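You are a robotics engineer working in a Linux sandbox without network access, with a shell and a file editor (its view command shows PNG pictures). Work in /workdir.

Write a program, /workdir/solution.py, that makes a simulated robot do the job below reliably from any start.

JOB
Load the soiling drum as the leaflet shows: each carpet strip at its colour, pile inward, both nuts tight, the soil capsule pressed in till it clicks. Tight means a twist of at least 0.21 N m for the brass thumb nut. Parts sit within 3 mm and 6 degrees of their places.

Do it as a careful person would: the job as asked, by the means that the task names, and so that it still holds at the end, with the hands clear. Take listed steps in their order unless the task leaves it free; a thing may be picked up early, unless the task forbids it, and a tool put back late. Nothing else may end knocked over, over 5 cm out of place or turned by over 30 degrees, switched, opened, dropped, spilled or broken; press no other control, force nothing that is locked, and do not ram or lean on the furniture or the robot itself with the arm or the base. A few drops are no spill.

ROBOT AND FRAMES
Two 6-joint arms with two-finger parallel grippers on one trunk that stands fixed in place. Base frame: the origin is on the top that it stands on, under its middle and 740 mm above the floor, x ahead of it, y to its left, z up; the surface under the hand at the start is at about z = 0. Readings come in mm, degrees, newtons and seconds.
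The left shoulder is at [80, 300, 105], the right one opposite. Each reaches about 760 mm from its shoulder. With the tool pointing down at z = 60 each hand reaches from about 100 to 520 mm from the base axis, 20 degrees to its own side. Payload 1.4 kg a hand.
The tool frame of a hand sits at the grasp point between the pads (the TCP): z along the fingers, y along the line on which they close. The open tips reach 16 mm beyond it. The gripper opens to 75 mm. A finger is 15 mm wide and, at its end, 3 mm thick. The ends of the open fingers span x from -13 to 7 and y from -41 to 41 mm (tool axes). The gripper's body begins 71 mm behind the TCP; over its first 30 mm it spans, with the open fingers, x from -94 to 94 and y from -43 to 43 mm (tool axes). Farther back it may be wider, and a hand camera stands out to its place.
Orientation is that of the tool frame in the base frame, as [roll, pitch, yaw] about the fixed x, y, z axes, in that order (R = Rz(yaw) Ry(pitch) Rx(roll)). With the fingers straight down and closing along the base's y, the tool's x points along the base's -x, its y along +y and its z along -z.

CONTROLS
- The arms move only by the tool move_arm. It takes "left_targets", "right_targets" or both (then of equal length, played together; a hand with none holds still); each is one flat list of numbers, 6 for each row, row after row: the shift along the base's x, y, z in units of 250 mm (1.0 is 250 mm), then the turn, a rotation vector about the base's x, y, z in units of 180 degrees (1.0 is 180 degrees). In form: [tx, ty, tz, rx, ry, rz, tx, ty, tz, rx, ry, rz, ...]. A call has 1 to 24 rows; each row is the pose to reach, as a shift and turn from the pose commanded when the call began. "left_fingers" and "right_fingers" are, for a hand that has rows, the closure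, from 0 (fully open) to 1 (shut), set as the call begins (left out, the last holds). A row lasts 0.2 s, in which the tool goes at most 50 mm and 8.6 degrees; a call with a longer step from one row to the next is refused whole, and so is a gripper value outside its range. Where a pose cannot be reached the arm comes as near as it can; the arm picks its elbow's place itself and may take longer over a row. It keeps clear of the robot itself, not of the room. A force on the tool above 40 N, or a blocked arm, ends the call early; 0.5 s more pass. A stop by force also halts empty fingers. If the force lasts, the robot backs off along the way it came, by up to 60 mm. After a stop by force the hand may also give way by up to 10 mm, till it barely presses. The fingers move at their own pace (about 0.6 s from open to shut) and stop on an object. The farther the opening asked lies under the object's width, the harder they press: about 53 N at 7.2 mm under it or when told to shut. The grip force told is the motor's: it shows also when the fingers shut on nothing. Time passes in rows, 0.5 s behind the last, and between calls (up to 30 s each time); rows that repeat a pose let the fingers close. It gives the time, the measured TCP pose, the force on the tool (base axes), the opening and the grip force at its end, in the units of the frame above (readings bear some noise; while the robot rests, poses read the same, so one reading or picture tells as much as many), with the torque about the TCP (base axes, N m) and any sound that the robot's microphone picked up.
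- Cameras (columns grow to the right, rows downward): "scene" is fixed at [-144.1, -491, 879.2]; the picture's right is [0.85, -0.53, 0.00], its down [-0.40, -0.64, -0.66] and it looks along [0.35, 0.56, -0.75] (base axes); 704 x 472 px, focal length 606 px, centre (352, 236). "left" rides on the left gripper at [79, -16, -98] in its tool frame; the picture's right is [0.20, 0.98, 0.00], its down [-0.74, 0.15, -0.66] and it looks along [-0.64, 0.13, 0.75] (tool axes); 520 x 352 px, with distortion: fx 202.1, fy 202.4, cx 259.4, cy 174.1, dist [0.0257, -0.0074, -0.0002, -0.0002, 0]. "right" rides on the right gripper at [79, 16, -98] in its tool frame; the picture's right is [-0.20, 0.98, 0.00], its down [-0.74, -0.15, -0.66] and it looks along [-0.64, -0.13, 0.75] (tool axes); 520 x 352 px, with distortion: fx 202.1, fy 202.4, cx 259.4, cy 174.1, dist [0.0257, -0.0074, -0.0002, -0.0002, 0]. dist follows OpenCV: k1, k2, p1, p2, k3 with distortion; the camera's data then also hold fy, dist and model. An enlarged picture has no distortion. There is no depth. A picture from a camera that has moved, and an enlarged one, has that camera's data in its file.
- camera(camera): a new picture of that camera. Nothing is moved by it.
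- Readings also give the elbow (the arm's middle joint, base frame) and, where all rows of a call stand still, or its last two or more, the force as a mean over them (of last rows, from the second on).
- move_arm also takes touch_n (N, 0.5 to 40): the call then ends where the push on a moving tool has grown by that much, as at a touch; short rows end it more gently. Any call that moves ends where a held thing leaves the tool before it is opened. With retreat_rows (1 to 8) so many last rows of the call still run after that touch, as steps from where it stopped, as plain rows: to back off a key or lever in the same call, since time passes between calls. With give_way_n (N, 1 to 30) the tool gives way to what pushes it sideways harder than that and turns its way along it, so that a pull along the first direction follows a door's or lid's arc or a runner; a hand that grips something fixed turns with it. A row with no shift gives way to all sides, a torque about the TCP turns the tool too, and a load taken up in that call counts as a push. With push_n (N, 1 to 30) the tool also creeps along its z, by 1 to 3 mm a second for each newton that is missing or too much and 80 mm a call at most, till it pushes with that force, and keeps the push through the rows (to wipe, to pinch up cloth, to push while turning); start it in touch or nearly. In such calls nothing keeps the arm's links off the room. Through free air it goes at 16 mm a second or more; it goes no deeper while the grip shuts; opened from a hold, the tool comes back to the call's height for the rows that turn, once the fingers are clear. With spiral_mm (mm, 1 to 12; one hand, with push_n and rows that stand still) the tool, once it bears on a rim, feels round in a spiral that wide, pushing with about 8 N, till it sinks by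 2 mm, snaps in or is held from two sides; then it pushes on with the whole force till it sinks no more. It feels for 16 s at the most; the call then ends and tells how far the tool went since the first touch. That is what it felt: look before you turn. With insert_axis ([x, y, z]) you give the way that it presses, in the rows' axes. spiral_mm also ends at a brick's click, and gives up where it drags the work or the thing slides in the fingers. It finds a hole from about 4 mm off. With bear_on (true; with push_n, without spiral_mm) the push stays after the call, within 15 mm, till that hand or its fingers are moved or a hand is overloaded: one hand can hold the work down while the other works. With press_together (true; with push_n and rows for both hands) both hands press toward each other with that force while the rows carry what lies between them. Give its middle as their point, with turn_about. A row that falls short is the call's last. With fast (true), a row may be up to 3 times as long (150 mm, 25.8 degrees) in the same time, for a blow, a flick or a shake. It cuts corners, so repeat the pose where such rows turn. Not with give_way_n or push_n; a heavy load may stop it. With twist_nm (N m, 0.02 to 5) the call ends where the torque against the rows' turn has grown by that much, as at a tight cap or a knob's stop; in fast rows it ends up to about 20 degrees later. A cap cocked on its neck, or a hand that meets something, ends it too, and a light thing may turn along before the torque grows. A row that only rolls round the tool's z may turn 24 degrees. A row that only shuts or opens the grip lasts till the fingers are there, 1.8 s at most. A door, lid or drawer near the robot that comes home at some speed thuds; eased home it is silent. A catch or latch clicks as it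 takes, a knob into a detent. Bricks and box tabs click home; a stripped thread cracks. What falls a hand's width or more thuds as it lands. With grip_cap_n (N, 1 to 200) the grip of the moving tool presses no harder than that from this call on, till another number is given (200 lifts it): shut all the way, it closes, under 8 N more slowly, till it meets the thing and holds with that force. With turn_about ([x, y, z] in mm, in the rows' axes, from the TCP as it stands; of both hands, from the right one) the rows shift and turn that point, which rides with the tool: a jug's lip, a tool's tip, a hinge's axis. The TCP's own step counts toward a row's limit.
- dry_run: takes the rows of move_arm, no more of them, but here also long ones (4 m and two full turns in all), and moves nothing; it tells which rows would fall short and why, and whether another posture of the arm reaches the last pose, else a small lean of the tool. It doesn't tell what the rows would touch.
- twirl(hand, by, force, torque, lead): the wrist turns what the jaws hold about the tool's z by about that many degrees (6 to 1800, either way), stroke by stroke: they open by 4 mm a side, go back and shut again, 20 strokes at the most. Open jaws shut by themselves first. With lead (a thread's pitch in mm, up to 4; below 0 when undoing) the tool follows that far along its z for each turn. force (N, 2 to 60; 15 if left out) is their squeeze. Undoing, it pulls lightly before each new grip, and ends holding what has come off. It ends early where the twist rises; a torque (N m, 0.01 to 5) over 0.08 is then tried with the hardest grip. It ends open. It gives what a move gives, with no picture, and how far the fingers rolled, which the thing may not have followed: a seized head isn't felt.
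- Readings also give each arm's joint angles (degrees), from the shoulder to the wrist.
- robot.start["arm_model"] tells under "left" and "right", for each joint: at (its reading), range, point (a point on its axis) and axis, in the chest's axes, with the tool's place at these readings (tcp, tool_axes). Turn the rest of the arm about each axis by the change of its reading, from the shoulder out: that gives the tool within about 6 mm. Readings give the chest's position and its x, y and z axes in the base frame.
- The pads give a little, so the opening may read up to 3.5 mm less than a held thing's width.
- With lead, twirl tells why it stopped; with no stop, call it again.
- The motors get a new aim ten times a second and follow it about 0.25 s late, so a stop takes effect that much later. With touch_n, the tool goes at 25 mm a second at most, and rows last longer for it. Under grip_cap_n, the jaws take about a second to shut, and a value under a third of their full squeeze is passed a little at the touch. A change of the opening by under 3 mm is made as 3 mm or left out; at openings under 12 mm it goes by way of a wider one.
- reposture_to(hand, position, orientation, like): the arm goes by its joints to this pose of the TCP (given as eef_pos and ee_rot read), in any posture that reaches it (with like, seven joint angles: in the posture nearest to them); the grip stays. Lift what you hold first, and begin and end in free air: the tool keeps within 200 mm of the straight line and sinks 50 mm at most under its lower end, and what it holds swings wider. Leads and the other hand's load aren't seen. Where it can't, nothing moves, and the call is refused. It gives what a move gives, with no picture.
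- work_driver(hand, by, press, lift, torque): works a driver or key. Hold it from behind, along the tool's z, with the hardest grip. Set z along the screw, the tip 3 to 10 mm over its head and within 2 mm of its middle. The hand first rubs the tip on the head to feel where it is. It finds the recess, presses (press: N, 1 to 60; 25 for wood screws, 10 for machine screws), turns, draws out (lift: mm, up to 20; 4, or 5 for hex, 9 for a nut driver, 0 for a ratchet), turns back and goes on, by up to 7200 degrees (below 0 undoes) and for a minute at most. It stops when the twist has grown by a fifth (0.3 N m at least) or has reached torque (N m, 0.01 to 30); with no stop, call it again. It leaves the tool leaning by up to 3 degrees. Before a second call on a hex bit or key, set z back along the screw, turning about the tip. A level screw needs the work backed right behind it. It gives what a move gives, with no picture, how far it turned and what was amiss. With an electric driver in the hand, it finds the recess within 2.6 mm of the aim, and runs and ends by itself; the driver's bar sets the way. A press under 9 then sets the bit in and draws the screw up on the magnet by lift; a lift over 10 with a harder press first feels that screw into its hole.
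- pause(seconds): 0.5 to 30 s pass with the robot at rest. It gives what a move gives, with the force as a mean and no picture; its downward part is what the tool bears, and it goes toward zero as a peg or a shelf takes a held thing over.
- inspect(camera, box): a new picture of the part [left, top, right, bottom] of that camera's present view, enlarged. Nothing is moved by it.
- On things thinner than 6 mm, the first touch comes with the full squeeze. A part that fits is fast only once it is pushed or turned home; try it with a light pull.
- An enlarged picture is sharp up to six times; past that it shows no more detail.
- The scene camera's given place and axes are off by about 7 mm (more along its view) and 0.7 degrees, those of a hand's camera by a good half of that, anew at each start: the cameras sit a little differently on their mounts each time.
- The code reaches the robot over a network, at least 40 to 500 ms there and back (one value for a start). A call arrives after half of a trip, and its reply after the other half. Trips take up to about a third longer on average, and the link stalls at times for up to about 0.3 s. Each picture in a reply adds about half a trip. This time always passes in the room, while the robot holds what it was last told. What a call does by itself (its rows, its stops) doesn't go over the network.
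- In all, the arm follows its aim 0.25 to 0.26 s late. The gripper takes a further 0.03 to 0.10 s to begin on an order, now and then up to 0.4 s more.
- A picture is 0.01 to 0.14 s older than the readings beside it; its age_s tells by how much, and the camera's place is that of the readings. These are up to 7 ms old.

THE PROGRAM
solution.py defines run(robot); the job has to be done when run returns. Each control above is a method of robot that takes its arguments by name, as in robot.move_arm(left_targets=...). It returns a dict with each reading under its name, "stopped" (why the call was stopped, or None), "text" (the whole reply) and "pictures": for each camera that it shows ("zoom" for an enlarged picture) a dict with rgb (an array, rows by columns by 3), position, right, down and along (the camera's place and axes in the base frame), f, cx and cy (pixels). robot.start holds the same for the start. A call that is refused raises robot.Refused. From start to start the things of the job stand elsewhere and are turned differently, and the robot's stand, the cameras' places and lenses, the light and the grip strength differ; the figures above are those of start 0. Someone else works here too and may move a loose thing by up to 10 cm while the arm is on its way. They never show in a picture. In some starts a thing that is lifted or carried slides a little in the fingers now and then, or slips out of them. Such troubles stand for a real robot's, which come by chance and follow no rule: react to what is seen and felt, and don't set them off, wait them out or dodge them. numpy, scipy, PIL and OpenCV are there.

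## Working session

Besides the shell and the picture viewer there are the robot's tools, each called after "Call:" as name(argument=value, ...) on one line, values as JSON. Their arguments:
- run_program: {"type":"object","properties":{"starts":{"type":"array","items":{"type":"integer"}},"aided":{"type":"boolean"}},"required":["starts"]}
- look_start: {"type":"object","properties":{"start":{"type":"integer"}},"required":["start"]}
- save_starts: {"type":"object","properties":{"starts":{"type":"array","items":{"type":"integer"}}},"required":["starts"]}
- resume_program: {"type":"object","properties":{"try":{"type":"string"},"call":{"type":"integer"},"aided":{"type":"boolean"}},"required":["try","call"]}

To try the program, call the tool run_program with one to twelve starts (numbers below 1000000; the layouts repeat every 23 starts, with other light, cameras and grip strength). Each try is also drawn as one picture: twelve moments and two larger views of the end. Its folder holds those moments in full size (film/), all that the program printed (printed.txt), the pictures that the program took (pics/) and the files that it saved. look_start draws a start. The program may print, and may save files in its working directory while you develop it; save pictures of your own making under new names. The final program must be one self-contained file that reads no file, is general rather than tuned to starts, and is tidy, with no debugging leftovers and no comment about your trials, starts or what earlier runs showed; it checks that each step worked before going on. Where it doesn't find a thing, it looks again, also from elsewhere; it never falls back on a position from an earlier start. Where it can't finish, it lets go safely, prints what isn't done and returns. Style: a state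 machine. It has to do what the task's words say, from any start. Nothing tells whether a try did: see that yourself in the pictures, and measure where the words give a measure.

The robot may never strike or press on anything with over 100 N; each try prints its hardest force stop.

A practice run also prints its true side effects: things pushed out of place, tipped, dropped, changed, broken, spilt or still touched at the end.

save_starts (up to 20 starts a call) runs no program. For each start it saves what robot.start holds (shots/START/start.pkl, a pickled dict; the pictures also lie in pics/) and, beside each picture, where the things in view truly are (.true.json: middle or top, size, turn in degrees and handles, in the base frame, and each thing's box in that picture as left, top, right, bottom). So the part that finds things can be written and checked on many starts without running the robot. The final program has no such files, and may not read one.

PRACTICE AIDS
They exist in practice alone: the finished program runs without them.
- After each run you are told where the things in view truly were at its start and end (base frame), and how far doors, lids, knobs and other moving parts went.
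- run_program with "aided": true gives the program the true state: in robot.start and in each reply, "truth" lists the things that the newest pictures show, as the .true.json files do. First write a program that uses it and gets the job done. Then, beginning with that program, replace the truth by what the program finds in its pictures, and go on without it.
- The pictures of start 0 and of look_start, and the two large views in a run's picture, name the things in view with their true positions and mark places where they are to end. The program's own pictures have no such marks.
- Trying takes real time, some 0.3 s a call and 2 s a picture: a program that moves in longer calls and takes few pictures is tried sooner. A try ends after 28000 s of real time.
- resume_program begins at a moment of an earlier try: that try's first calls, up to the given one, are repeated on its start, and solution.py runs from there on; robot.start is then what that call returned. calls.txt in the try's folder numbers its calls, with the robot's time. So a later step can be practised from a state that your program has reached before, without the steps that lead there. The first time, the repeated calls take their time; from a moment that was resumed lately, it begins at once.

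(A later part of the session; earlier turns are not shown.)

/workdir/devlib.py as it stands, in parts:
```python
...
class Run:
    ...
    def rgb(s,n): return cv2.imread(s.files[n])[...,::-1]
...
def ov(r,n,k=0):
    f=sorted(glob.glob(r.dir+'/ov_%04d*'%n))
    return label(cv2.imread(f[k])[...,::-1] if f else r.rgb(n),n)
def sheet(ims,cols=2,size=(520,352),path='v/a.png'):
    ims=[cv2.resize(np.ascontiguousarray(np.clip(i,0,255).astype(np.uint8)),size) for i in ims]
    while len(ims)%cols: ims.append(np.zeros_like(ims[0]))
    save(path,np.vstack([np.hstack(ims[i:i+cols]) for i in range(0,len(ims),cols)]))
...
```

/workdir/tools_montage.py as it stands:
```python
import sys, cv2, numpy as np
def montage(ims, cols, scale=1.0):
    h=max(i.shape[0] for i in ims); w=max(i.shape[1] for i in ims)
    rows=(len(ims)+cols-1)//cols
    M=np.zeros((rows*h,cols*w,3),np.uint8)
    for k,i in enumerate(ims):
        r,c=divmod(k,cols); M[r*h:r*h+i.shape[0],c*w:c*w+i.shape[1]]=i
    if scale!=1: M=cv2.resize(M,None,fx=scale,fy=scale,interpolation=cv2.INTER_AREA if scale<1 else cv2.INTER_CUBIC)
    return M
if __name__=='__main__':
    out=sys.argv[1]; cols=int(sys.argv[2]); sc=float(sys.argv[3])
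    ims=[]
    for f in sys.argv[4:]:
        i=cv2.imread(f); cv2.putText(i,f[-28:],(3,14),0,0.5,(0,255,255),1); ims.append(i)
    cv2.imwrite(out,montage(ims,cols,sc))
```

```bash
cd /workdir && rm -f v/a.png; for s in runs/035_* runs/036_*; do echo ${s:14} $(sed -n '/== place tumbler/,/== find seal/p' $s/dbg.txt | grep "drum\|check \[" | cut -d']' -f2- | tr -s ' ' | awk '/drum/{gsub(/[][]/," "); printf "%s (%s %s %s) %s %s | ",$2,$3,$4,$5,$9,$10} /check/{gsub(/[][]/," "); printf "=> %s %s",$2,$3}'); done; for s in runs/035_* runs/036_*; do echo ${s:14} $(sed -n '/== secure soil/,$p' $s/dbg.txt | grep -m1 "capsule \[" | tr -s ' ' | cut -d'[' -f3 | cut -c1-22) $(sed -n '/== secure soil/,$p' $s/dbg.txt | grep -m1 -B1 "heard" | head -1 | tr -s ' '|cut -d']' -f2-); done; python3 - <<'E'
from devlib import *
r=Run('036_start138'); q=Run('036_start136')
sheet([ov(r,230),ov(r,225),ov(q,163),q.rgb(163)],2,(780,528))
E
```

```text
115 right (0.87 0.7 1.33) 127 0.73 | right (-1.83 -2.74 -0.74) 101 0.5 | left (0.57 1.51 0.19) 157 0.99 | => -0. 0.85
116 left (0.16 0.16 0.22) 140 0.86 | left (-0.05 0.18 -0.21) 150 0.64 | left (-0.09 0.38 0.06) 142 0.88 | => 0.73 0.24
117 right (0.52 0.56 0.68) 146 0.8 | right (-0.94 -0.71 -0.02) 110 0.5 | left (0.22 0.86 0.35) 155 0.97 | => 0.01 -0.25
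118 right (1.96 0.03 0.16) 125 0.79 | right (-3.25 0.49 0.12) 76 0.41 | left (-0.27 0.6 0.85) 143 0.89 | => 0.08 0.39
119
120 right (0.51 -0.01 0.) 155 0.8 | right (0.45 -0.75 0.4) 125 0.53 | left (0.84 0.22 0.25) 155 0.97 | => 1.37 -0.63
121 left (0. 0.25 0.04) 138 0.86 | left (0.07 0.29 0.22) 146 0.65 | left (-0.43 -0.62 0.09) 143 0.89 | => 0.84 -0.55
122 right (-0.2 -0.17 0.29) 110 0.62 | right (-0.17 1.57 0.1) 115 0.52 | left (-0.01 0.26 0.13) 155 0.97 | => 0.37 -0.88
123 left (0.45 0.67 0.06) 141 0.87 | left (-1.05 -0.67 0.16) 146 0.63 | left (0.6 0.17 -0.22) 149 0.93 | => 1.5 -0.31
124 left (-0.81 -0.34 0.85) 128 0.81 | left (0.3 1.48 -0.45) 121 0.58 | left (-0.09 -0.59 -0.6) 139 0.87 | => 0.36 -0.55
130 left (-0.65 0.97 -0.13) 125 0.78 | left (-0.43 0.8 0.44) 152 0.66 | left (0.43 -1.85 -0.4) 142 0.88 | => 0.4 -0.63
133 left (0.12 -0.45 0.54) 136 0.82 | left (-0.15 0.35 0.05) 154 0.66 | left (-1. 0.02 -0.69) 149 0.92 | => 0.45 -0.53
134 left (0.52 -0.12 -0.21) 136 0.84 | left (-0.33 -0.99 0.3) 140 0.63 | left (-0.58 0.77 0.38) 150 0.95 | => -0.01 -0.36
135 left (0.56 -0.31 0.2) 127 0.79 | left (-0.46 0.77 0.34) 138 0.64 | left (-0.66 -0.1 -0.85) 145 0.91 | => 0.76 -1.28
136 left (0.6 -0.07 0.53) 137 0.85 | left (-0.64 0.19 -0.04) 151 0.65 | left (-0.57 -0.02 -0.45) 147 0.91 | => 0.39 -1.48
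137 right (0.98 0.09 0.74) 137 0.79 | right (-2.15 -1.38 -0.17) 118 0.52 | left (0.03 0.42 0.13) 152 0.96 | => 1.54 -0.32
138 right (2.26 -0. 1.03) 150 0.81 | right (-4.08 -2.25 -0.94) 95 0.47 | right (-4.1 -2.28 -0.97) 98 0.48 | left (-0.1 1.13 0.49) 150 0.94 | => 5.21 2.2
139 left (0.15 0.08 0.04) 139 0.86 | left (-0.61 0.63 0.04) 131 0.59 | left (-0.28 -1.15 0.17) 151 0.94 | => 1.51 -0.32
140 right (-0.82 1.17 0.89) 149 0.79 | right (-0.8 -0.77 -0.48) 115 0.51 | left (0.32 0.22 0.13) 153 0.96 | => -0.33 -0.06
141 left (-0.83 0.84 -0.37) 135 0.84 | left (-0.42 -0.04 0.34) 154 0.67 | left (1.11 -0.95 0.45) 136 0.84 | => 1. -0.19
142 left (0.21 -1.13 0.37) 137 0.85 | left (0.44 0.73 -0.2) 134 0.6 | left (-0.67 0.4 -0.22) 147 0.92 | => 0.42 -0.11
143 right (0.03 -0.02 0.49) 155 0.8 | right (0.41 -0.4 0.37) 134 0.56 | left (0.37 0.62 -0.12) 161 0.99 | => 0.5 -1.2
144 left (0. 0.76 -0.19) 120 0.75 | left (-1.47 -0.45 -0.26) 149 0.65 | left (0.54 -0.67 0.82) 143 0.89 | => 0.86 -0.94
145 right (-0.07 -0.09 0.34) 126 0.75 | right (0.39 1.01 0.02) 97 0.48 | left (-0.42 -0.45 -0.11) 153 0.95 | => 0.4 -0.24
115 1.38 -0.42 173.04 -0. [ 0.41 0.68 148.99] [-1.1 0.6 10. ] 9.6332464724757
116 1.54 -0.51 173.3 -0.0 [ -0.75 2.17 160.65] [-0.3 0.9 15.8] 8.160210442865985
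117 1.32 -0.02 173.63 -0. [ -0.77 2.25 160.83] [-0.2 -1. 17. ] 9.123510009869042
118 0.96 -0.13 174.65 -0. [ 0.99 0.64 150.37] [-0.9 0.6 7.7] 5.337504147629195
119
120 1.69 -0.94 173.55 0.0 [ 1.61 -0.43 161.18] [-1.3 0.3 15.4] 9.69321004873538
121 1.7 -0.92 173.42 -0.1 [ 0.58 0.39 149. ] [ 1.1 -0.3 9. ] 8.354747108236136
122 1.18 0.21 173.63 -0.6 [ -0.27 -0.3 148.4 ] [-0.4 0.2 8.6] 10.104516982863077
123 0.83 -1.47 172.89 -0. [ 0.71 -1.65 161.7 ] [ 0.4 0.4 16.6] 10.824606158282489
124 -0.08 -2.36 173.11 1. [ -1.95 -0.05 159.45] [-0.2 -0.3 17.1] 6.930819678218918
130
133 1.29 -0.45 173.75 0.0 [ -2. 2.25 160.82] [-1.4 -0.5 15. ] 7.257768887325094
134 0.66 -0.67 173.87 -0. [ 2.45 -1.31 162.09] [-0.4 0.1 16.5] 11.094610574524493
135 1.67 0.35 173.87 -0.6 [ 1.32 -0.33 161.38] [-0.3 -0.3 15.7] 9.710594701618202
136 1.83 -0.72 173.71 0.1 [ -0.27 1.6 157.17] [-1. 0.7 9.9] 8.935044220502618
137 1.39 -0.53 172.95 -1. [ 1.65 -1.51 161.82] [-0.4 0.2 16.9] 11.088550647858014
138 1.2 0.03 173.99 -0.44 [ 2.66 -0.56 161.59] [-1.4 -0.3 18.2] 11.416556004274488
139 1.46 -1.09 173.84 0.0 [ 0.62 0.5 150.99] [-0.3 -0.4 8.6] 6.9940928694203714
140 1.63 -1.95 173.36 0.1 [ 0.08 -0.55 150.2 ] [-0.2 0.4 8.5] 7.960912958622497
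141 1.14 0.46 174.03 -0.1 [ -0.86 3.51 152.86] [-0.8 -0.8 9.6] 6.8295925029699704
142 1.06 -0.53 173.14 -1. [ -0.21 1.1 148.73] [-1.8 0.5 8.2] 9.677882417372272
143 1.61 -0.24 174.14 -0. [ 1.4 1.17 148.47] [-1.5 1.2 7.4] 7.741389289860378
144 0.67 -0.74 173.47 -0. [ -0.99 0.97 153.55] [-0.1 0. 9.5] 8.563770436983816
145 1.34 -0.45 173.55 -1. [ 2.15 -0.11 162.85] [-0.5 0.4 16.7] 11.984182379769678
```

View /workdir/v/a.png

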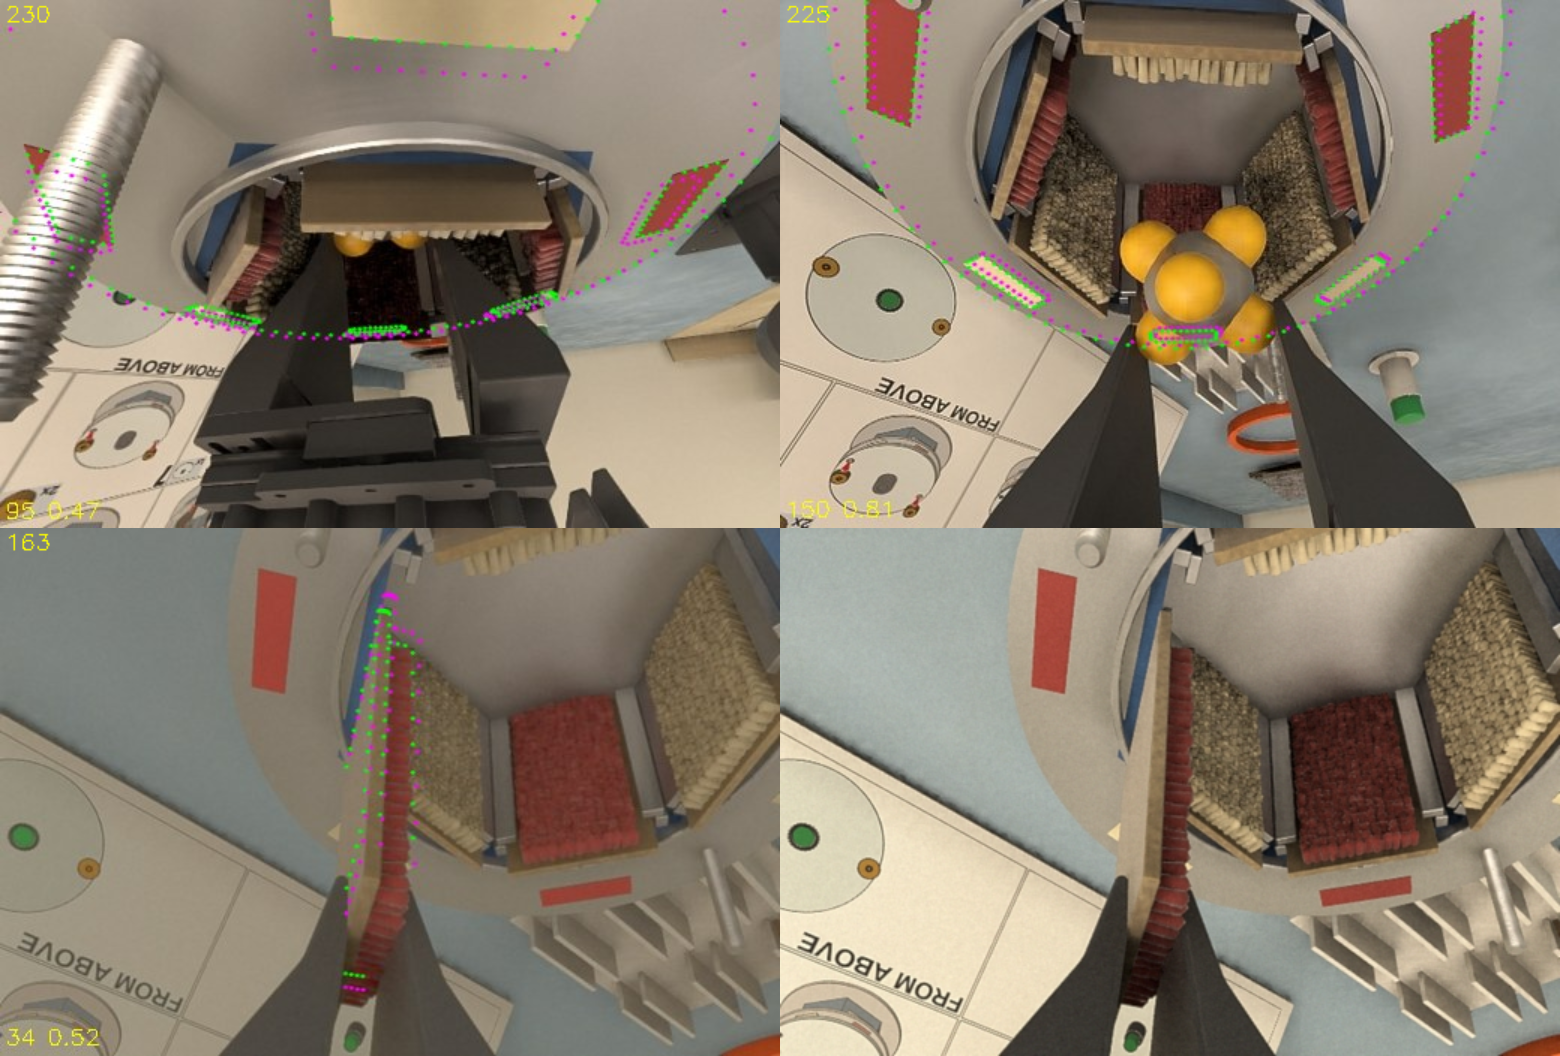

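```bash
cd /workdir && wc -l src/*.py && cat src/10_geometry.py src/20_vision.py
```

```text
  103 src/10_geometry.py
  215 src/20_vision.py
  267 src/30_things.py
  356 src/40_arm.py
  148 src/50_bench.py
  182 src/52_strip.py
  421 src/54_loose.py
  260 src/56_fasten.py
  112 src/60_job.py
 2064 total
import contextlib
import copy
import re

import cv2
import numpy as np
from scipy.optimize import least_squares
from scipy.spatial.transform import Rotation

# Lengths are in mm, angles in degrees, poses are 4 x 4 matrices.
# The world frame is the base frame, pinned to the drum once that has been found.

inv = np.linalg.inv
norm = np.linalg.norm
UP = np.array([0.0, 0.0, 1.0])


class Trouble(Exception):
    """A step did not work as planned."""


# ---------------------------------------------------------------- geometry

def pose(shift=(0, 0, 0), turn=(0, 0, 0)):
    """The pose with this origin and this rotation vector."""
    T = np.eye(4)
    T[:3, :3] = cv2.Rodrigues(np.radians(np.asarray(turn, float)))[0]
    T[:3, 3] = shift
    return T


def rx(angle):
    return pose(turn=(angle, 0, 0))


def ry(angle):
    return pose(turn=(0, angle, 0))


def rz(angle):
    return pose(turn=(0, 0, angle))


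def at(x=0.0, y=0.0, z=0.0):
    return pose((x, y, z))


def turn_of(R):
    return Rotation.from_matrix(R[:3, :3]).as_rotvec(degrees=True)


def gap(A, B):
    """Shift and turn, in world axes, that take pose A to pose B."""
    return np.r_[B[:3, 3] - A[:3, 3], turn_of(B[:3, :3] @ A[:3, :3].T)]


def nudged(T, step):
    """T shifted, and turned about its own origin, in world axes."""
    out = pose(turn=step[3:]) @ T
    out[:3, 3] = T[:3, 3] + step[:3]
    return out


def apply(T, points):
    return np.asarray(points, float) @ T[:3, :3].T + T[:3, 3]


def unit(v):
    v = np.asarray(v, float)
    return v / (norm(v, axis=-1, keepdims=True) + 1e-12)


def wrap(angle, period=360.0):
    return (angle + period / 2) % period - period / 2


def bearing(v):
    return np.degrees(np.arctan2(v[1], v[0]))


def heading(angle):
    return np.array([np.cos(np.radians(angle)), np.sin(np.radians(angle)), 0.0])


def tilt_of(T):
    return np.degrees(np.arccos(np.clip(abs(T[2, 2]), 0, 1)))


def upright(T):
    """T with its z axis set straight up."""
    return pose(T[:3, 3]) @ rz(bearing(T[:3, 0]))


def grid(*axes):
    return np.stack(np.meshgrid(*axes, indexing="ij"), -1).reshape(-1, len(axes))


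def span(half, step):
    n = int(np.ceil(half / step))
    return np.arange(-n, n + 1) * float(step)


FINGERS_DOWN = ry(180)
# ---------------------------------------------------------------- pictures and outlines
# An outline is an array of edge samples in a thing's own frame. Each row holds a point, the
# edge's direction, a direction to its inner side, and the colour that grows toward that side.

ANY = (0, 0, 0)
RED = (1, -1, 0)
YELLOW = (0.5, 0.5, -1)
WARM = (1, 0, -1)
TAN = (0.15, 0, -0.85)
GREEN = (-1, 1, 0)
BLUE = (-1, 0, 1)
DARK = (-0.33, -0.33, -0.33)
PALE = (0.33, 0.33, 0.33)


def samples(points, along, inward, colour):
    return np.hstack(np.broadcast_arrays(*[np.atleast_2d(np.asarray(a, float))
                                           for a in (points, along, inward, colour)]))


def placed(T, outline):
    R = T[:3, :3].T
    return samples(apply(T, outline[:, :3]), outline[:, 3:6] @ R, outline[:, 6:9] @ R, outline[:, 9:])


def line(a, b, inward, colour, count):
    a, b = np.array(a, float), np.array(b, float)
    return samples(np.linspace(a, b, count), unit(b - a), inward, colour)


def spokes(count):
    return np.array([heading(a) for a in (np.arange(count) + 0.5) * 360 / count])


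def circle(radius, z, colour, count, hollow=False):
    out = spokes(count)
    return samples(out * radius + UP * z, np.cross(UP, out), out if hollow else -out, colour)


def cylinder(eye, radius, bottom, top, colour, count, hollow=False, sides=0):
    """The silhouette of an upright cylinder, or of a bore, from an eye above it."""
    out = spokes(count)
    facing = (out @ eye > radius) != hollow
    rim = circle(radius, top, colour, count, hollow)
    rim[facing, 2] = bottom
    parts = [rim]
    if sides and norm(eye[:2]) > 2 * radius:
        for way in (-1, 1):
            n = heading(bearing(eye) + way * np.degrees(np.arccos(radius / norm(eye[:2]))))
            parts.append(line(n * radius + UP * (bottom + 2), n * radius + UP * (top - 2), -n, colour, sides))
    return np.vstack(parts)


def ball(eye, middle, radius, colour, count):
    ray = unit(eye - middle)
    a = unit(np.cross(ray, (0.1, 1, 0)))
    out = spokes(count)[:, :2] @ np.array([a, np.cross(ray, a)])
    sine = radius / norm(eye - middle)
    return samples(middle + radius * (out * np.sqrt(1 - sine ** 2) + ray * sine), np.cross(ray, out), -out, colour)


class View:
    """A picture with the pose of its camera."""

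    def __init__(self, picture, T=None):
        self.image = picture["rgb"].astype(np.float32)
        self.size = np.array(self.image.shape[1::-1])
        self.f = np.array([picture["f"], picture.get("fy", picture["f"])])
        self.centre = np.array([picture["cx"], picture["cy"]]) - 0.5
        self.dist = np.array(picture.get("dist", np.zeros(5)), float)
        if T is None:
            axes = np.array([picture["right"], picture["down"], picture["along"]]).T
            T = pose(picture["position"], turn_of(axes))
        self.T = T

    @property
    def eye(self):
        return self.T[:3, 3]

    def tints(self, shade=0.0):
        """The same view with only this share of its light and shade."""
        view = copy.copy(self)
        smooth = cv2.GaussianBlur(self.image, (0, 0), 0.8)
        view.image = shade * self.image + (1 - shade) * 300 * smooth / (smooth.sum(-1, keepdims=True) + 30)
        return view

    def project(self, points):
        local = (np.asarray(points, float) - self.eye) @ self.T[:3, :3]
        xy = local[..., :2] / np.maximum(local[..., 2:], 1.0)
        r2 = np.minimum((xy ** 2).sum(-1, keepdims=True), 3.5)
        return xy * (1 + self.dist[0] * r2 + self.dist[1] * r2 ** 2) * self.f + self.centre

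    def rays(self, pixels):
        xy = (np.atleast_2d(pixels) - self.centre) / self.f
        r2 = (xy ** 2).sum(-1, keepdims=True)
        xy = xy / (1 + self.dist[0] * r2 + self.dist[1] * r2 ** 2)
        return np.c_[xy, np.ones(len(xy))] @ self.T[:3, :3].T

    def on_level(self, pixels, z):
        """Where the rays through these pixels meet the height z."""
        rays = self.rays(pixels)
        return self.eye + rays * ((z - self.eye[2]) / np.minimum(rays[:, 2], -1e-3))[:, None]

    def scale(self, point):
        """Pixels to the millimetre at this point."""
        return self.f[0] / max((np.asarray(point) - self.eye) @ self.T[:3, 2], 1.0)

    def inside(self, pixels, margin=3):
        return ((pixels >= margin) & (pixels <= self.size - 1 - margin)).all(-1)

    def read(self, pixels, image=None, how=cv2.INTER_LINEAR):
        """The picture's values at these pixels."""
        image = self.image if image is None else image
        flat = np.clip(pixels, -9, 9999).reshape(-1, 2).astype(np.float32)
        block = np.resize(flat, (len(flat) // 512 + 1, 512, 2))
        values = cv2.remap(image, block, None, how, borderMode=cv2.BORDER_REPLICATE)
        return values.reshape(-1, *image.shape[2:])[:len(flat)].reshape(pixels.shape[:-1] + image.shape[2:])

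    def normals(self, outline):
        """Pixels and inward picture normals of an outline in world axes."""
        pixels = self.project(outline[:, :3])
        along = unit(self.project(outline[:, :3] + 0.1 * outline[:, 3:6]) - pixels)
        normal = along[:, ::-1] * (1, -1)
        inward = self.project(outline[:, :3] + 0.1 * outline[:, 6:9]) - pixels
        return pixels, normal * np.where((normal * inward).sum(1) < 0, -1, 1)[:, None]

    def edges(self, outline, reach, contrast):
        """The best edge within reach pixels of each sample: seen, found, its pixel, its normal."""
        pixels, normal = self.normals(outline)
        steps = span(reach + 1.5, 0.5)
        across = pixels[:, None] + normal[:, None] * steps[None, :, None]
        along = (normal[:, ::-1] * (1, -1))[:, None]
        profile = np.mean([self.read(across + along * k, how=cv2.INTER_CUBIC) for k in (-1.5, -0.5, 0.5, 1.5)], 0)
        rise = strength(profile[:, 4:] - profile[:, :-4], outline[:, None, 9:])
        steps = steps[2:-2]
        peak = (rise[:, 1:-1] >= rise[:, :-2]) & (rise[:, 1:-1] >= rise[:, 2:]) & (rise[:, 1:-1] > contrast)
        merit = np.where(peak, np.sqrt(np.abs(rise[:, 1:-1])) / (1 + (steps[1:-1] / reach) ** 2), 0)
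        best = merit.argmax(1) + 1
        before, top, after = (rise[np.arange(len(best)), best + k] for k in (-1, 0, 1))
        offset = steps[best] + 0.25 * (before - after) / np.minimum(before - 2 * top + after, -1e-6)
        seen = self.inside(pixels)
        return seen, seen & peak.any(1), pixels + normal * offset[:, None], normal


def strength(change, colour):
    return np.where(colour.any(-1), (change * colour).sum(-1), norm(change, axis=-1) * 0.6)


def search(view, shape, poses, step):
    """The one of these poses at which the shape's outline lies best on the picture's edges."""
    poses = np.array(poses)
    middle = poses[len(poses) // 2]
    outline = shape(apply(inv(middle), view.eye))
    blur = max(0.8, 0.5 * step * view.scale(middle[:3, 3]))
    smooth = cv2.GaussianBlur(view.image, (0, 0), blur)
    slope_x = cv2.Sobel(smooth, cv2.CV_32F, 1, 0, scale=blur * 2.5 / 8)
    slope_y = cv2.Sobel(smooth, cv2.CV_32F, 0, 1, scale=blur * 2.5 / 8)
    scores = []
    for batch in np.array_split(poses, len(poses) // 500 + 1):
        def pixels_of(points):
            return view.project(points @ batch[:, :3, :3].transpose(0, 2, 1) + batch[:, None, :3, 3])
        pixels = pixels_of(outline[:, :3])
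        normal = unit(pixels_of(outline[:, :3] + outline[:, 3:6]) - pixels)[..., ::-1] * (1, -1)
        inward = pixels_of(outline[:, :3] + 0.1 * outline[:, 6:9]) - pixels
        normal *= np.sign((normal * inward).sum(-1, keepdims=True))
        change = view.read(pixels, slope_x) * normal[..., :1] + view.read(pixels, slope_y) * normal[..., 1:]
        scores.append((np.tanh(strength(change, outline[:, 9:]) / 30) * view.inside(pixels)).mean(1))
    return poses[np.concatenate(scores).argmax()]


def around(T, step, x=0, y=0, z=0, yaws=(0,), rolls=(0,), pitches=(0,)):
    """Poses on a grid round T, in its own axes."""
    steps = grid(span(x, step), span(y, step), span(z, step), rolls, pitches, yaws)
    poses = np.tile(np.eye(4), (len(steps), 1, 1))
    poses[:, :3, :3] = Rotation.from_euler("xyz", steps[:, 3:], degrees=True).as_matrix()
    poses[:, :3, 3] = steps[:, :3]
    return T @ poses


class Fit:
    """A pose fitted to the edges in one or more pictures, held to a guess by its spread."""

    def __init__(self, sights, guess, spread, reaches=(2.0, 1.0, 0.5), start=None, contrast=8):
        self.T = guess if start is None else start
        firmness = 1 / np.array(spread, float) ** 2
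        for reach in reaches:
            matches = [self._match(view, shape, reach, contrast) for view, shape in sights]
            for _ in range(4):
                rows, errors, widths = (np.concatenate(a) for a in zip(*[self._errors(*m[1:]) for m in matches]))
                weights = 1 / (1 + (errors / widths) ** 2) ** 2
                off = inv(guess) @ self.T
                self.information = (rows.T * weights) @ rows + np.diag(firmness)
                pull = (rows.T * weights) @ errors + firmness * np.r_[off[:3, 3], turn_of(off)]
                step = -np.linalg.solve(self.information, pull)
                self.T = self.T @ pose(step[:3], step[3:])
        self.hits = int((np.abs(errors) < 1.5 * widths).sum())
        self.share = self.hits / max(sum(m[0] for m in matches), 1)

    def _match(self, view, shape, reach, contrast):
        outline = shape(apply(inv(self.T), view.eye))
        reach = max(1.5, reach * view.scale(apply(self.T, outline[:, :3].mean(0))))
        seen, found, pixels, normals = view.edges(placed(self.T, outline), reach, contrast)
        return seen.sum(), view, outline[found, :3], pixels[found], normals[found], 0.2 + reach / 4

    def _errors(self, view, points, pixels, normals, width):
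        def error(shift):
            return ((view.project(apply(self.T, points + shift)) - pixels) * normals).sum(1)
        errors = error(0)
        slope = np.stack([(error(0.01 * axis) - errors) / 0.01 for axis in np.eye(3)], 1)
        return np.c_[slope, np.radians(np.cross(points, slope))], errors, np.full(len(errors), width)

    def doubt(self, point=(0, 0, 0)):
        """How far this point of the thing would be off if the edges were off by a pixel."""
        lever = np.c_[np.eye(3), np.radians(np.cross(np.eye(3), point)).T]
        return float(np.sqrt(np.trace(lever @ inv(self.information) @ lever.T)))
```

```bash
cd /workdir && cat src/30_things.py
```

```text
# ---------------------------------------------------------------- the parts' shapes

FLANGE_Z, FLANGE_R, MARK_R = 78.0, 98.0, 85.6
FLOOR_Z, SLOT_R, GUIDE_Z, COLLAR_Z = 6.0, 55.3, 77.0, 81.5
STUD_R, STUD_TOP = 86.5, 122.0
STRIP_LENGTH, RACK_Z = 86.0, 91.0
TUMBLER_Z, CORE_R, BALL_R = 19.3, 16.0, 9.1
BALLS = np.array([UP * TUMBLER_Z + 14.5 * heading(60 * k) + UP * 10.25 * (-1) ** k for k in range(6)])
RING_INNER, RING_OUTER, RING_HEIGHT = 69.5, 79.0, 16.0
LID_R, LID_TOP, KNOB_R, KNOB_TOP = 97.8, 8.5, 18.0, 33.2
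LID_Z = FLANGE_Z + RING_HEIGHT
NUT_R, KNURL_Z, NUT_HEIGHT = 14.0, 7.8, 20.0
HEAD_R, HEAD_HEIGHT, SHANK_R, CAPSULE_LENGTH, HOLDER_Z = 13.15, 20.0, 8.9, 60.0, 64.0
RACK = {colour: [at(x, y, RACK_Z) for x in (46, 0, -46)] for colour, y in (("cream", 90), ("red", 0))}


def finger_shape(opening):
    def shape(eye):
        parts = []
        for way in (-1, 1):
            def point(thickness, z):
                return 6, way * (opening / 2 + thickness), z
            parts += [line(point(3.4, 12), point(7.1, -9), (0, -way, 0), DARK, 14),
                      line(point(8.5, -14), point(12.6, -24), (0, -way, 0), DARK, 8),
                      line(point(1.5, 15.6), point(2.1, 15.6), -UP, DARK, 4)]
        return np.vstack(parts)
    return shape


def drum_outline():
    """The flange's rim and its six marks. The drum's x axis points at a cream mark."""
    parts = [circle(FLANGE_R, FLANGE_Z, ANY, 72)]
    for k in range(6):
        colour = RED if k % 2 else YELLOW
        for way in (-1, 1):
            sides = [line((5 * way, -14.5, 0), (5 * way, 14.5, 0), (-way, 0, 0), colour, 10),
                     line((-3, 17 * way, 0), (3, 17 * way, 0), (0, -way, 0), colour, 4)]
            parts.append(placed(rz(60 * k) @ at(MARK_R, 0, FLANGE_Z), np.vstack(sides)))
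    return np.vstack(parts)


DRUM_OUTLINE = drum_outline()


def drum_shape(eye):
    return DRUM_OUTLINE


def ringed_drum_shape(eye):
    """The drum, less what the seal ring hides."""
    points = DRUM_OUTLINE[:, :3]
    shares = np.linspace(0, RING_HEIGHT, 5)[:, None, None] / (eye[2] - FLANGE_Z)
    return DRUM_OUTLINE[norm((points + shares * (eye - points))[..., :2], axis=-1).min(0) > RING_OUTER + 2]


def stud_shape(eye):
    stud = cylinder(eye, 3.0, FLANGE_Z + 6, STUD_TOP - 1, ANY, 8, sides=10)
    return stud[stud[:, 2] > FLANGE_Z + 6]


def stud_tip_shape(eye):
    """What stands out of the lid."""
    stud = cylinder(eye, 2.9, LID_Z + LID_TOP, STUD_TOP - 1.1, ANY, 16, sides=8)
    return np.vstack([stud[stud[:, 2] > LID_Z + LID_TOP], circle(1.95, STUD_TOP, ANY, 12)])


def studs_shape(eye):
    return np.vstack([placed(at(0, y), stud_shape(eye - (0, y, 0))) for y in (-STUD_R, STUD_R)])


def strip_edge_shape(eye):
    """A strip seen edge on. Its origin is the middle of the backing's top, x points the way the pile faces."""
    near = np.sign(eye[1])
    parts = [line((-1, 25 * near, -STRIP_LENGTH), (1, 25 * near, -STRIP_LENGTH), UP, WARM, 10),
             line((3, 19 * near, 3 - STRIP_LENGTH), (7, 19 * near, 3 - STRIP_LENGTH), UP, WARM, 3),
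             line((3, -19.5 * near, -2.5), (7, -19.5 * near, -2.5), -UP, WARM, 4),
             line((-1.5, 23 * near, 0), (-1.5, 9 * near, 0), (1, 0, 0), WARM, 5)]
    for x in (-1.5, 1.5):
        parts.append(line((x, 25 * near, 1 - STRIP_LENGTH), (x, 25 * near, -3), (-x, 0, 0), WARM, 14))
    if eye[0] > 0:
        parts.append(line((-1, -25 * near, 0), (1, -25 * near, 0), -UP, WARM, 6))
    else:
        parts += [line((-1.5, 22 * near, -STRIP_LENGTH), (-1.5, -22 * near, -STRIP_LENGTH), (1, 0, 0), WARM, 8),
                  line((9, 19 * near, 6 - STRIP_LENGTH), (9, 19 * near, -6), (-1, 0, 0), WARM, 8)]
    return np.vstack(parts)


def strip_top_shape(eye):
    parts = []
    for way in (-1, 1):
        parts.append(line((-1, 25 * way, 0), (1, 25 * way, 0), (0, -way, 0), WARM, 4))
    z = 0 if eye[0] > 0 else FLANGE_Z - FLOOR_Z - STRIP_LENGTH
    return np.vstack(parts + [line((-1.5, -20, z), (-1.5, 20, z), (1, 0, 0), WARM, 10)])


def strip_face_shape(eye):
    """The upper part of a strip, seen from before or behind."""
    far = -1.5 * np.sign(eye[0])
    parts = [line((far, -23, 0), (far, 23, 0), (-far, 0, 0), WARM, 12)]
    for way in (-1, 1):
        x = far if eye[1] * way > 25 else -far
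        parts.append(line((x, 25 * way, -2), (x, 25 * way, -30), (0, -way, 0), TAN, 8))
    return np.vstack(parts)


def pile_colour(view, T):
    """The colour of the pile of the strip at T, or None."""
    red, green, blue = np.median(view.read(view.project(apply(T, grid((3, 5, 7), span(16, 2), (-2,))))), 0)
    if red < 1.25 * blue:
        return None
    return "red" if red - green > 1.8 * (green - blue) else "cream"


def rack_outline():
    """The six strips' backings and the red piles. The rack's x axis points the way the piles face."""
    parts = []
    for colour, places in RACK.items():
        for T in places:
            edges = [line((-1.5, -22, 0), (-1.5, 22, 0), -UP, ANY, 6)]
            for way in (-1, 1):
                edges.append(line((0, 25 * way, -3), (0, 25 * way, -36), (0, -way, 0), TAN, 4))
                if colour == "red":
                    edges.append(line((5, 20 * way, -5), (5, 20 * way, -30), (0, -way, 0), RED, 2))
            parts.append(placed(T, np.vstack(edges)))
    return np.vstack(parts)


RACK_OUTLINE = rack_outline()


def rack_shape(eye):
    return RACK_OUTLINE


def tumbler_shape(eye):
    """The tumbler's balls. It stands on three; its x axis points at one of the upper ones."""
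    parts = []
    for middle in BALLS:
        rim = ball(eye, middle, BALL_R, YELLOW, 20)
        rays = unit(rim[:, :3] - eye)
        for other, radius in [(UP * TUMBLER_Z, CORE_R)] + [(b, BALL_R - 0.1) for b in BALLS]:
            covered = norm(np.cross(rays, other - eye), axis=1) < radius
            if radius == CORE_R:
                covered &= norm(rim[:, :3] - eye, axis=1) > norm(other - eye) - 14
            rim, rays = rim[~covered], rays[~covered]
        parts.append(rim)
    return np.vstack(parts)


def ring_rim_shape(eye):
    return cylinder(eye, RING_OUTER, 0.3, RING_HEIGHT - 1, RED, 60)


def ring_shape(eye):
    return np.vstack([ring_rim_shape(eye), cylinder(eye, RING_INNER, 0.3, RING_HEIGHT - 1, RED, 60, hollow=True)])


def knob_shape(eye):
    return cylinder(eye, KNOB_R, LID_TOP, KNOB_TOP, DARK, 36, sides=6)


HOLE_OUTLINE = np.vstack([circle(6.2, LID_TOP, ANY, 20), circle(3.9, LID_TOP, ANY, 12)])


def holes_shape(eye):
    """The rims of the lid's holes, which lie on its y axis."""
    return np.vstack([placed(at(0, y), HOLE_OUTLINE) for y in (-STUD_R, STUD_R)])


def near_hole_shape(eye):
    return placed(at(0, np.copysign(STUD_R, eye[1])), HOLE_OUTLINE)


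def lid_body_shape(eye):
    return np.vstack([knob_shape(eye), circle(LID_R, 1.3, ANY, 60), circle(LID_R, LID_TOP, ANY, 60)])


def lid_shape(eye):
    return np.vstack([lid_body_shape(eye), holes_shape(eye)])


def nut_shape(eye):
    bore = circle(3.3, NUT_HEIGHT - 0.9, ANY, 16)
    return np.vstack([cylinder(eye, NUT_R, KNURL_Z, NUT_HEIGHT - 0.2, YELLOW, 60), bore, circle(4.2, NUT_HEIGHT, ANY, 16)])


def head_shape(eye):
    """The capsule's green head. The origin is the middle of its top."""
    return cylinder(eye, HEAD_R, 1.4 - HEAD_HEIGHT, -0.8, GREEN, 48, sides=3)


def capsule_shape(eye):
    shank = cylinder(eye, SHANK_R, 1.5 - CAPSULE_LENGTH, -HEAD_HEIGHT, ANY, 24, sides=10)
    return np.vstack([head_shape(eye), shank[shank[:, 2] < -32]])


# ---------------------------------------------------------------- finding things by colour

HUES = {"red": (-22, 11), "orange": (8, 29), "yellow": (29, 68), "green": (85, 170)}


def colour_mask(view, name, saturation=0.42, value=45):
    hsv = cv2.cvtColor(cv2.GaussianBlur(view.image, (0, 0), 0.8), cv2.COLOR_RGB2HSV)
    low, high = HUES[name]
    return ((hsv[..., 0] - low) % 360 < high - low) & (hsv[..., 1] > saturation) & (hsv[..., 2] > value)


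def dark_mask(view):
    grey = cv2.GaussianBlur(view.image, (0, 0), 0.8).max(-1)
    return grey < 0.55 * np.median(grey[:len(grey) // 2])


def merged(mask, pixels):
    return cv2.morphologyEx(mask.astype(np.uint8), cv2.MORPH_CLOSE, np.ones((pixels, pixels), np.uint8))


def blobs(view, mask, z, least, most):
    """The mask's patches as points at the height z, those with a face between least and most mm2."""
    count, labels, stats, middles = cv2.connectedComponentsWithStats(mask.astype(np.uint8))
    found = []
    for i in range(1, count):
        middle = view.on_level(middles[i], z)[0]
        face = stats[i, cv2.CC_STAT_AREA] / view.scale(middle) ** 2
        if least < face < most and stats[i, cv2.CC_STAT_AREA] > 8 and on_bench(middle):
            found.append(view.on_level(np.argwhere(labels == i)[:, ::-1], z))
    return found


def is_bare(view, point, radius):
    """Whether the view shows nothing but the plain top round this point."""
    pixels = view.project(point + np.vstack([spokes(36) * r for r in np.arange(2, radius, 4)]))
    detail = cv2.GaussianBlur(view.image, (0, 0), 1.5) - cv2.GaussianBlur(view.image, (0, 0), 5)
    return view.inside(pixels).all() and np.abs(view.read(pixels, detail)).max() < 9


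def on_bench(point):
    """Whether a point lies in the part of the top that the arms can work on."""
    return -40 < point[0] < 600 and min(norm(point[:2] - (60, 300)), norm(point[:2] - (60, -300))) < 600


def find_drum(view):
    """Each red patch may be a mark; the drum is where rim and marks then fit."""
    fits = []
    for patch in blobs(view, colour_mask(view, "red"), FLANGE_Z, 90, 600):
        middle = patch.mean(0)
        across = bearing(np.linalg.eigh(np.cov(patch[:, :2].T))[1][:, 0])
        for yaw in (across, across + 180):
            poses = [pose(view.eye + (middle - view.eye) * (1 + further)) @ rz(yaw + turn)
                     @ pose(turn=(roll, pitch, 0)) @ at(MARK_R, 0, -FLANGE_Z)
                     for further, turn, roll, pitch in grid(span(0.18, 0.03), span(12, 3), span(3, 3), span(6, 3))]
            start = search(view, drum_shape, poses, 4.0)
            fits.append(Fit([(view, drum_shape)], start, (20, 20, 20, 3, 3, 5), (6, 4, 3, 1.5, 1)))
    fits = [fit for fit in fits if fit.share > 0.5 and fit.hits > 100 and tilt_of(fit.T) < 10]
    return max(fits, key=lambda fit: fit.hits).T if fits else None


def find_rack(view):
    """The largest red patch is the row of red strips."""
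    patches = blobs(view, colour_mask(view, "red", value=25), RACK_Z - 20, 700, 9000)
    if not patches:
        return None
    middle = max(patches, key=len).mean(0)
    coarse = search(view, rack_shape, around(at(*middle[:2]), 5, 55, 55, 0, span(178, 5)), 5)
    fine = search(view, rack_shape, around(coarse, 2, 10, 6, 8, span(4, 2)), 2)
    fit = Fit([(view, rack_shape)], fine, (10, 10, 5, 1, 1, 3), (4, 3, 2))
    dbg('rack', P6(coarse), P6(fit.T), fit.hits, fit.share)
    return fit.T if fit.share > 0.55 and fit.hits > 50 else None
```

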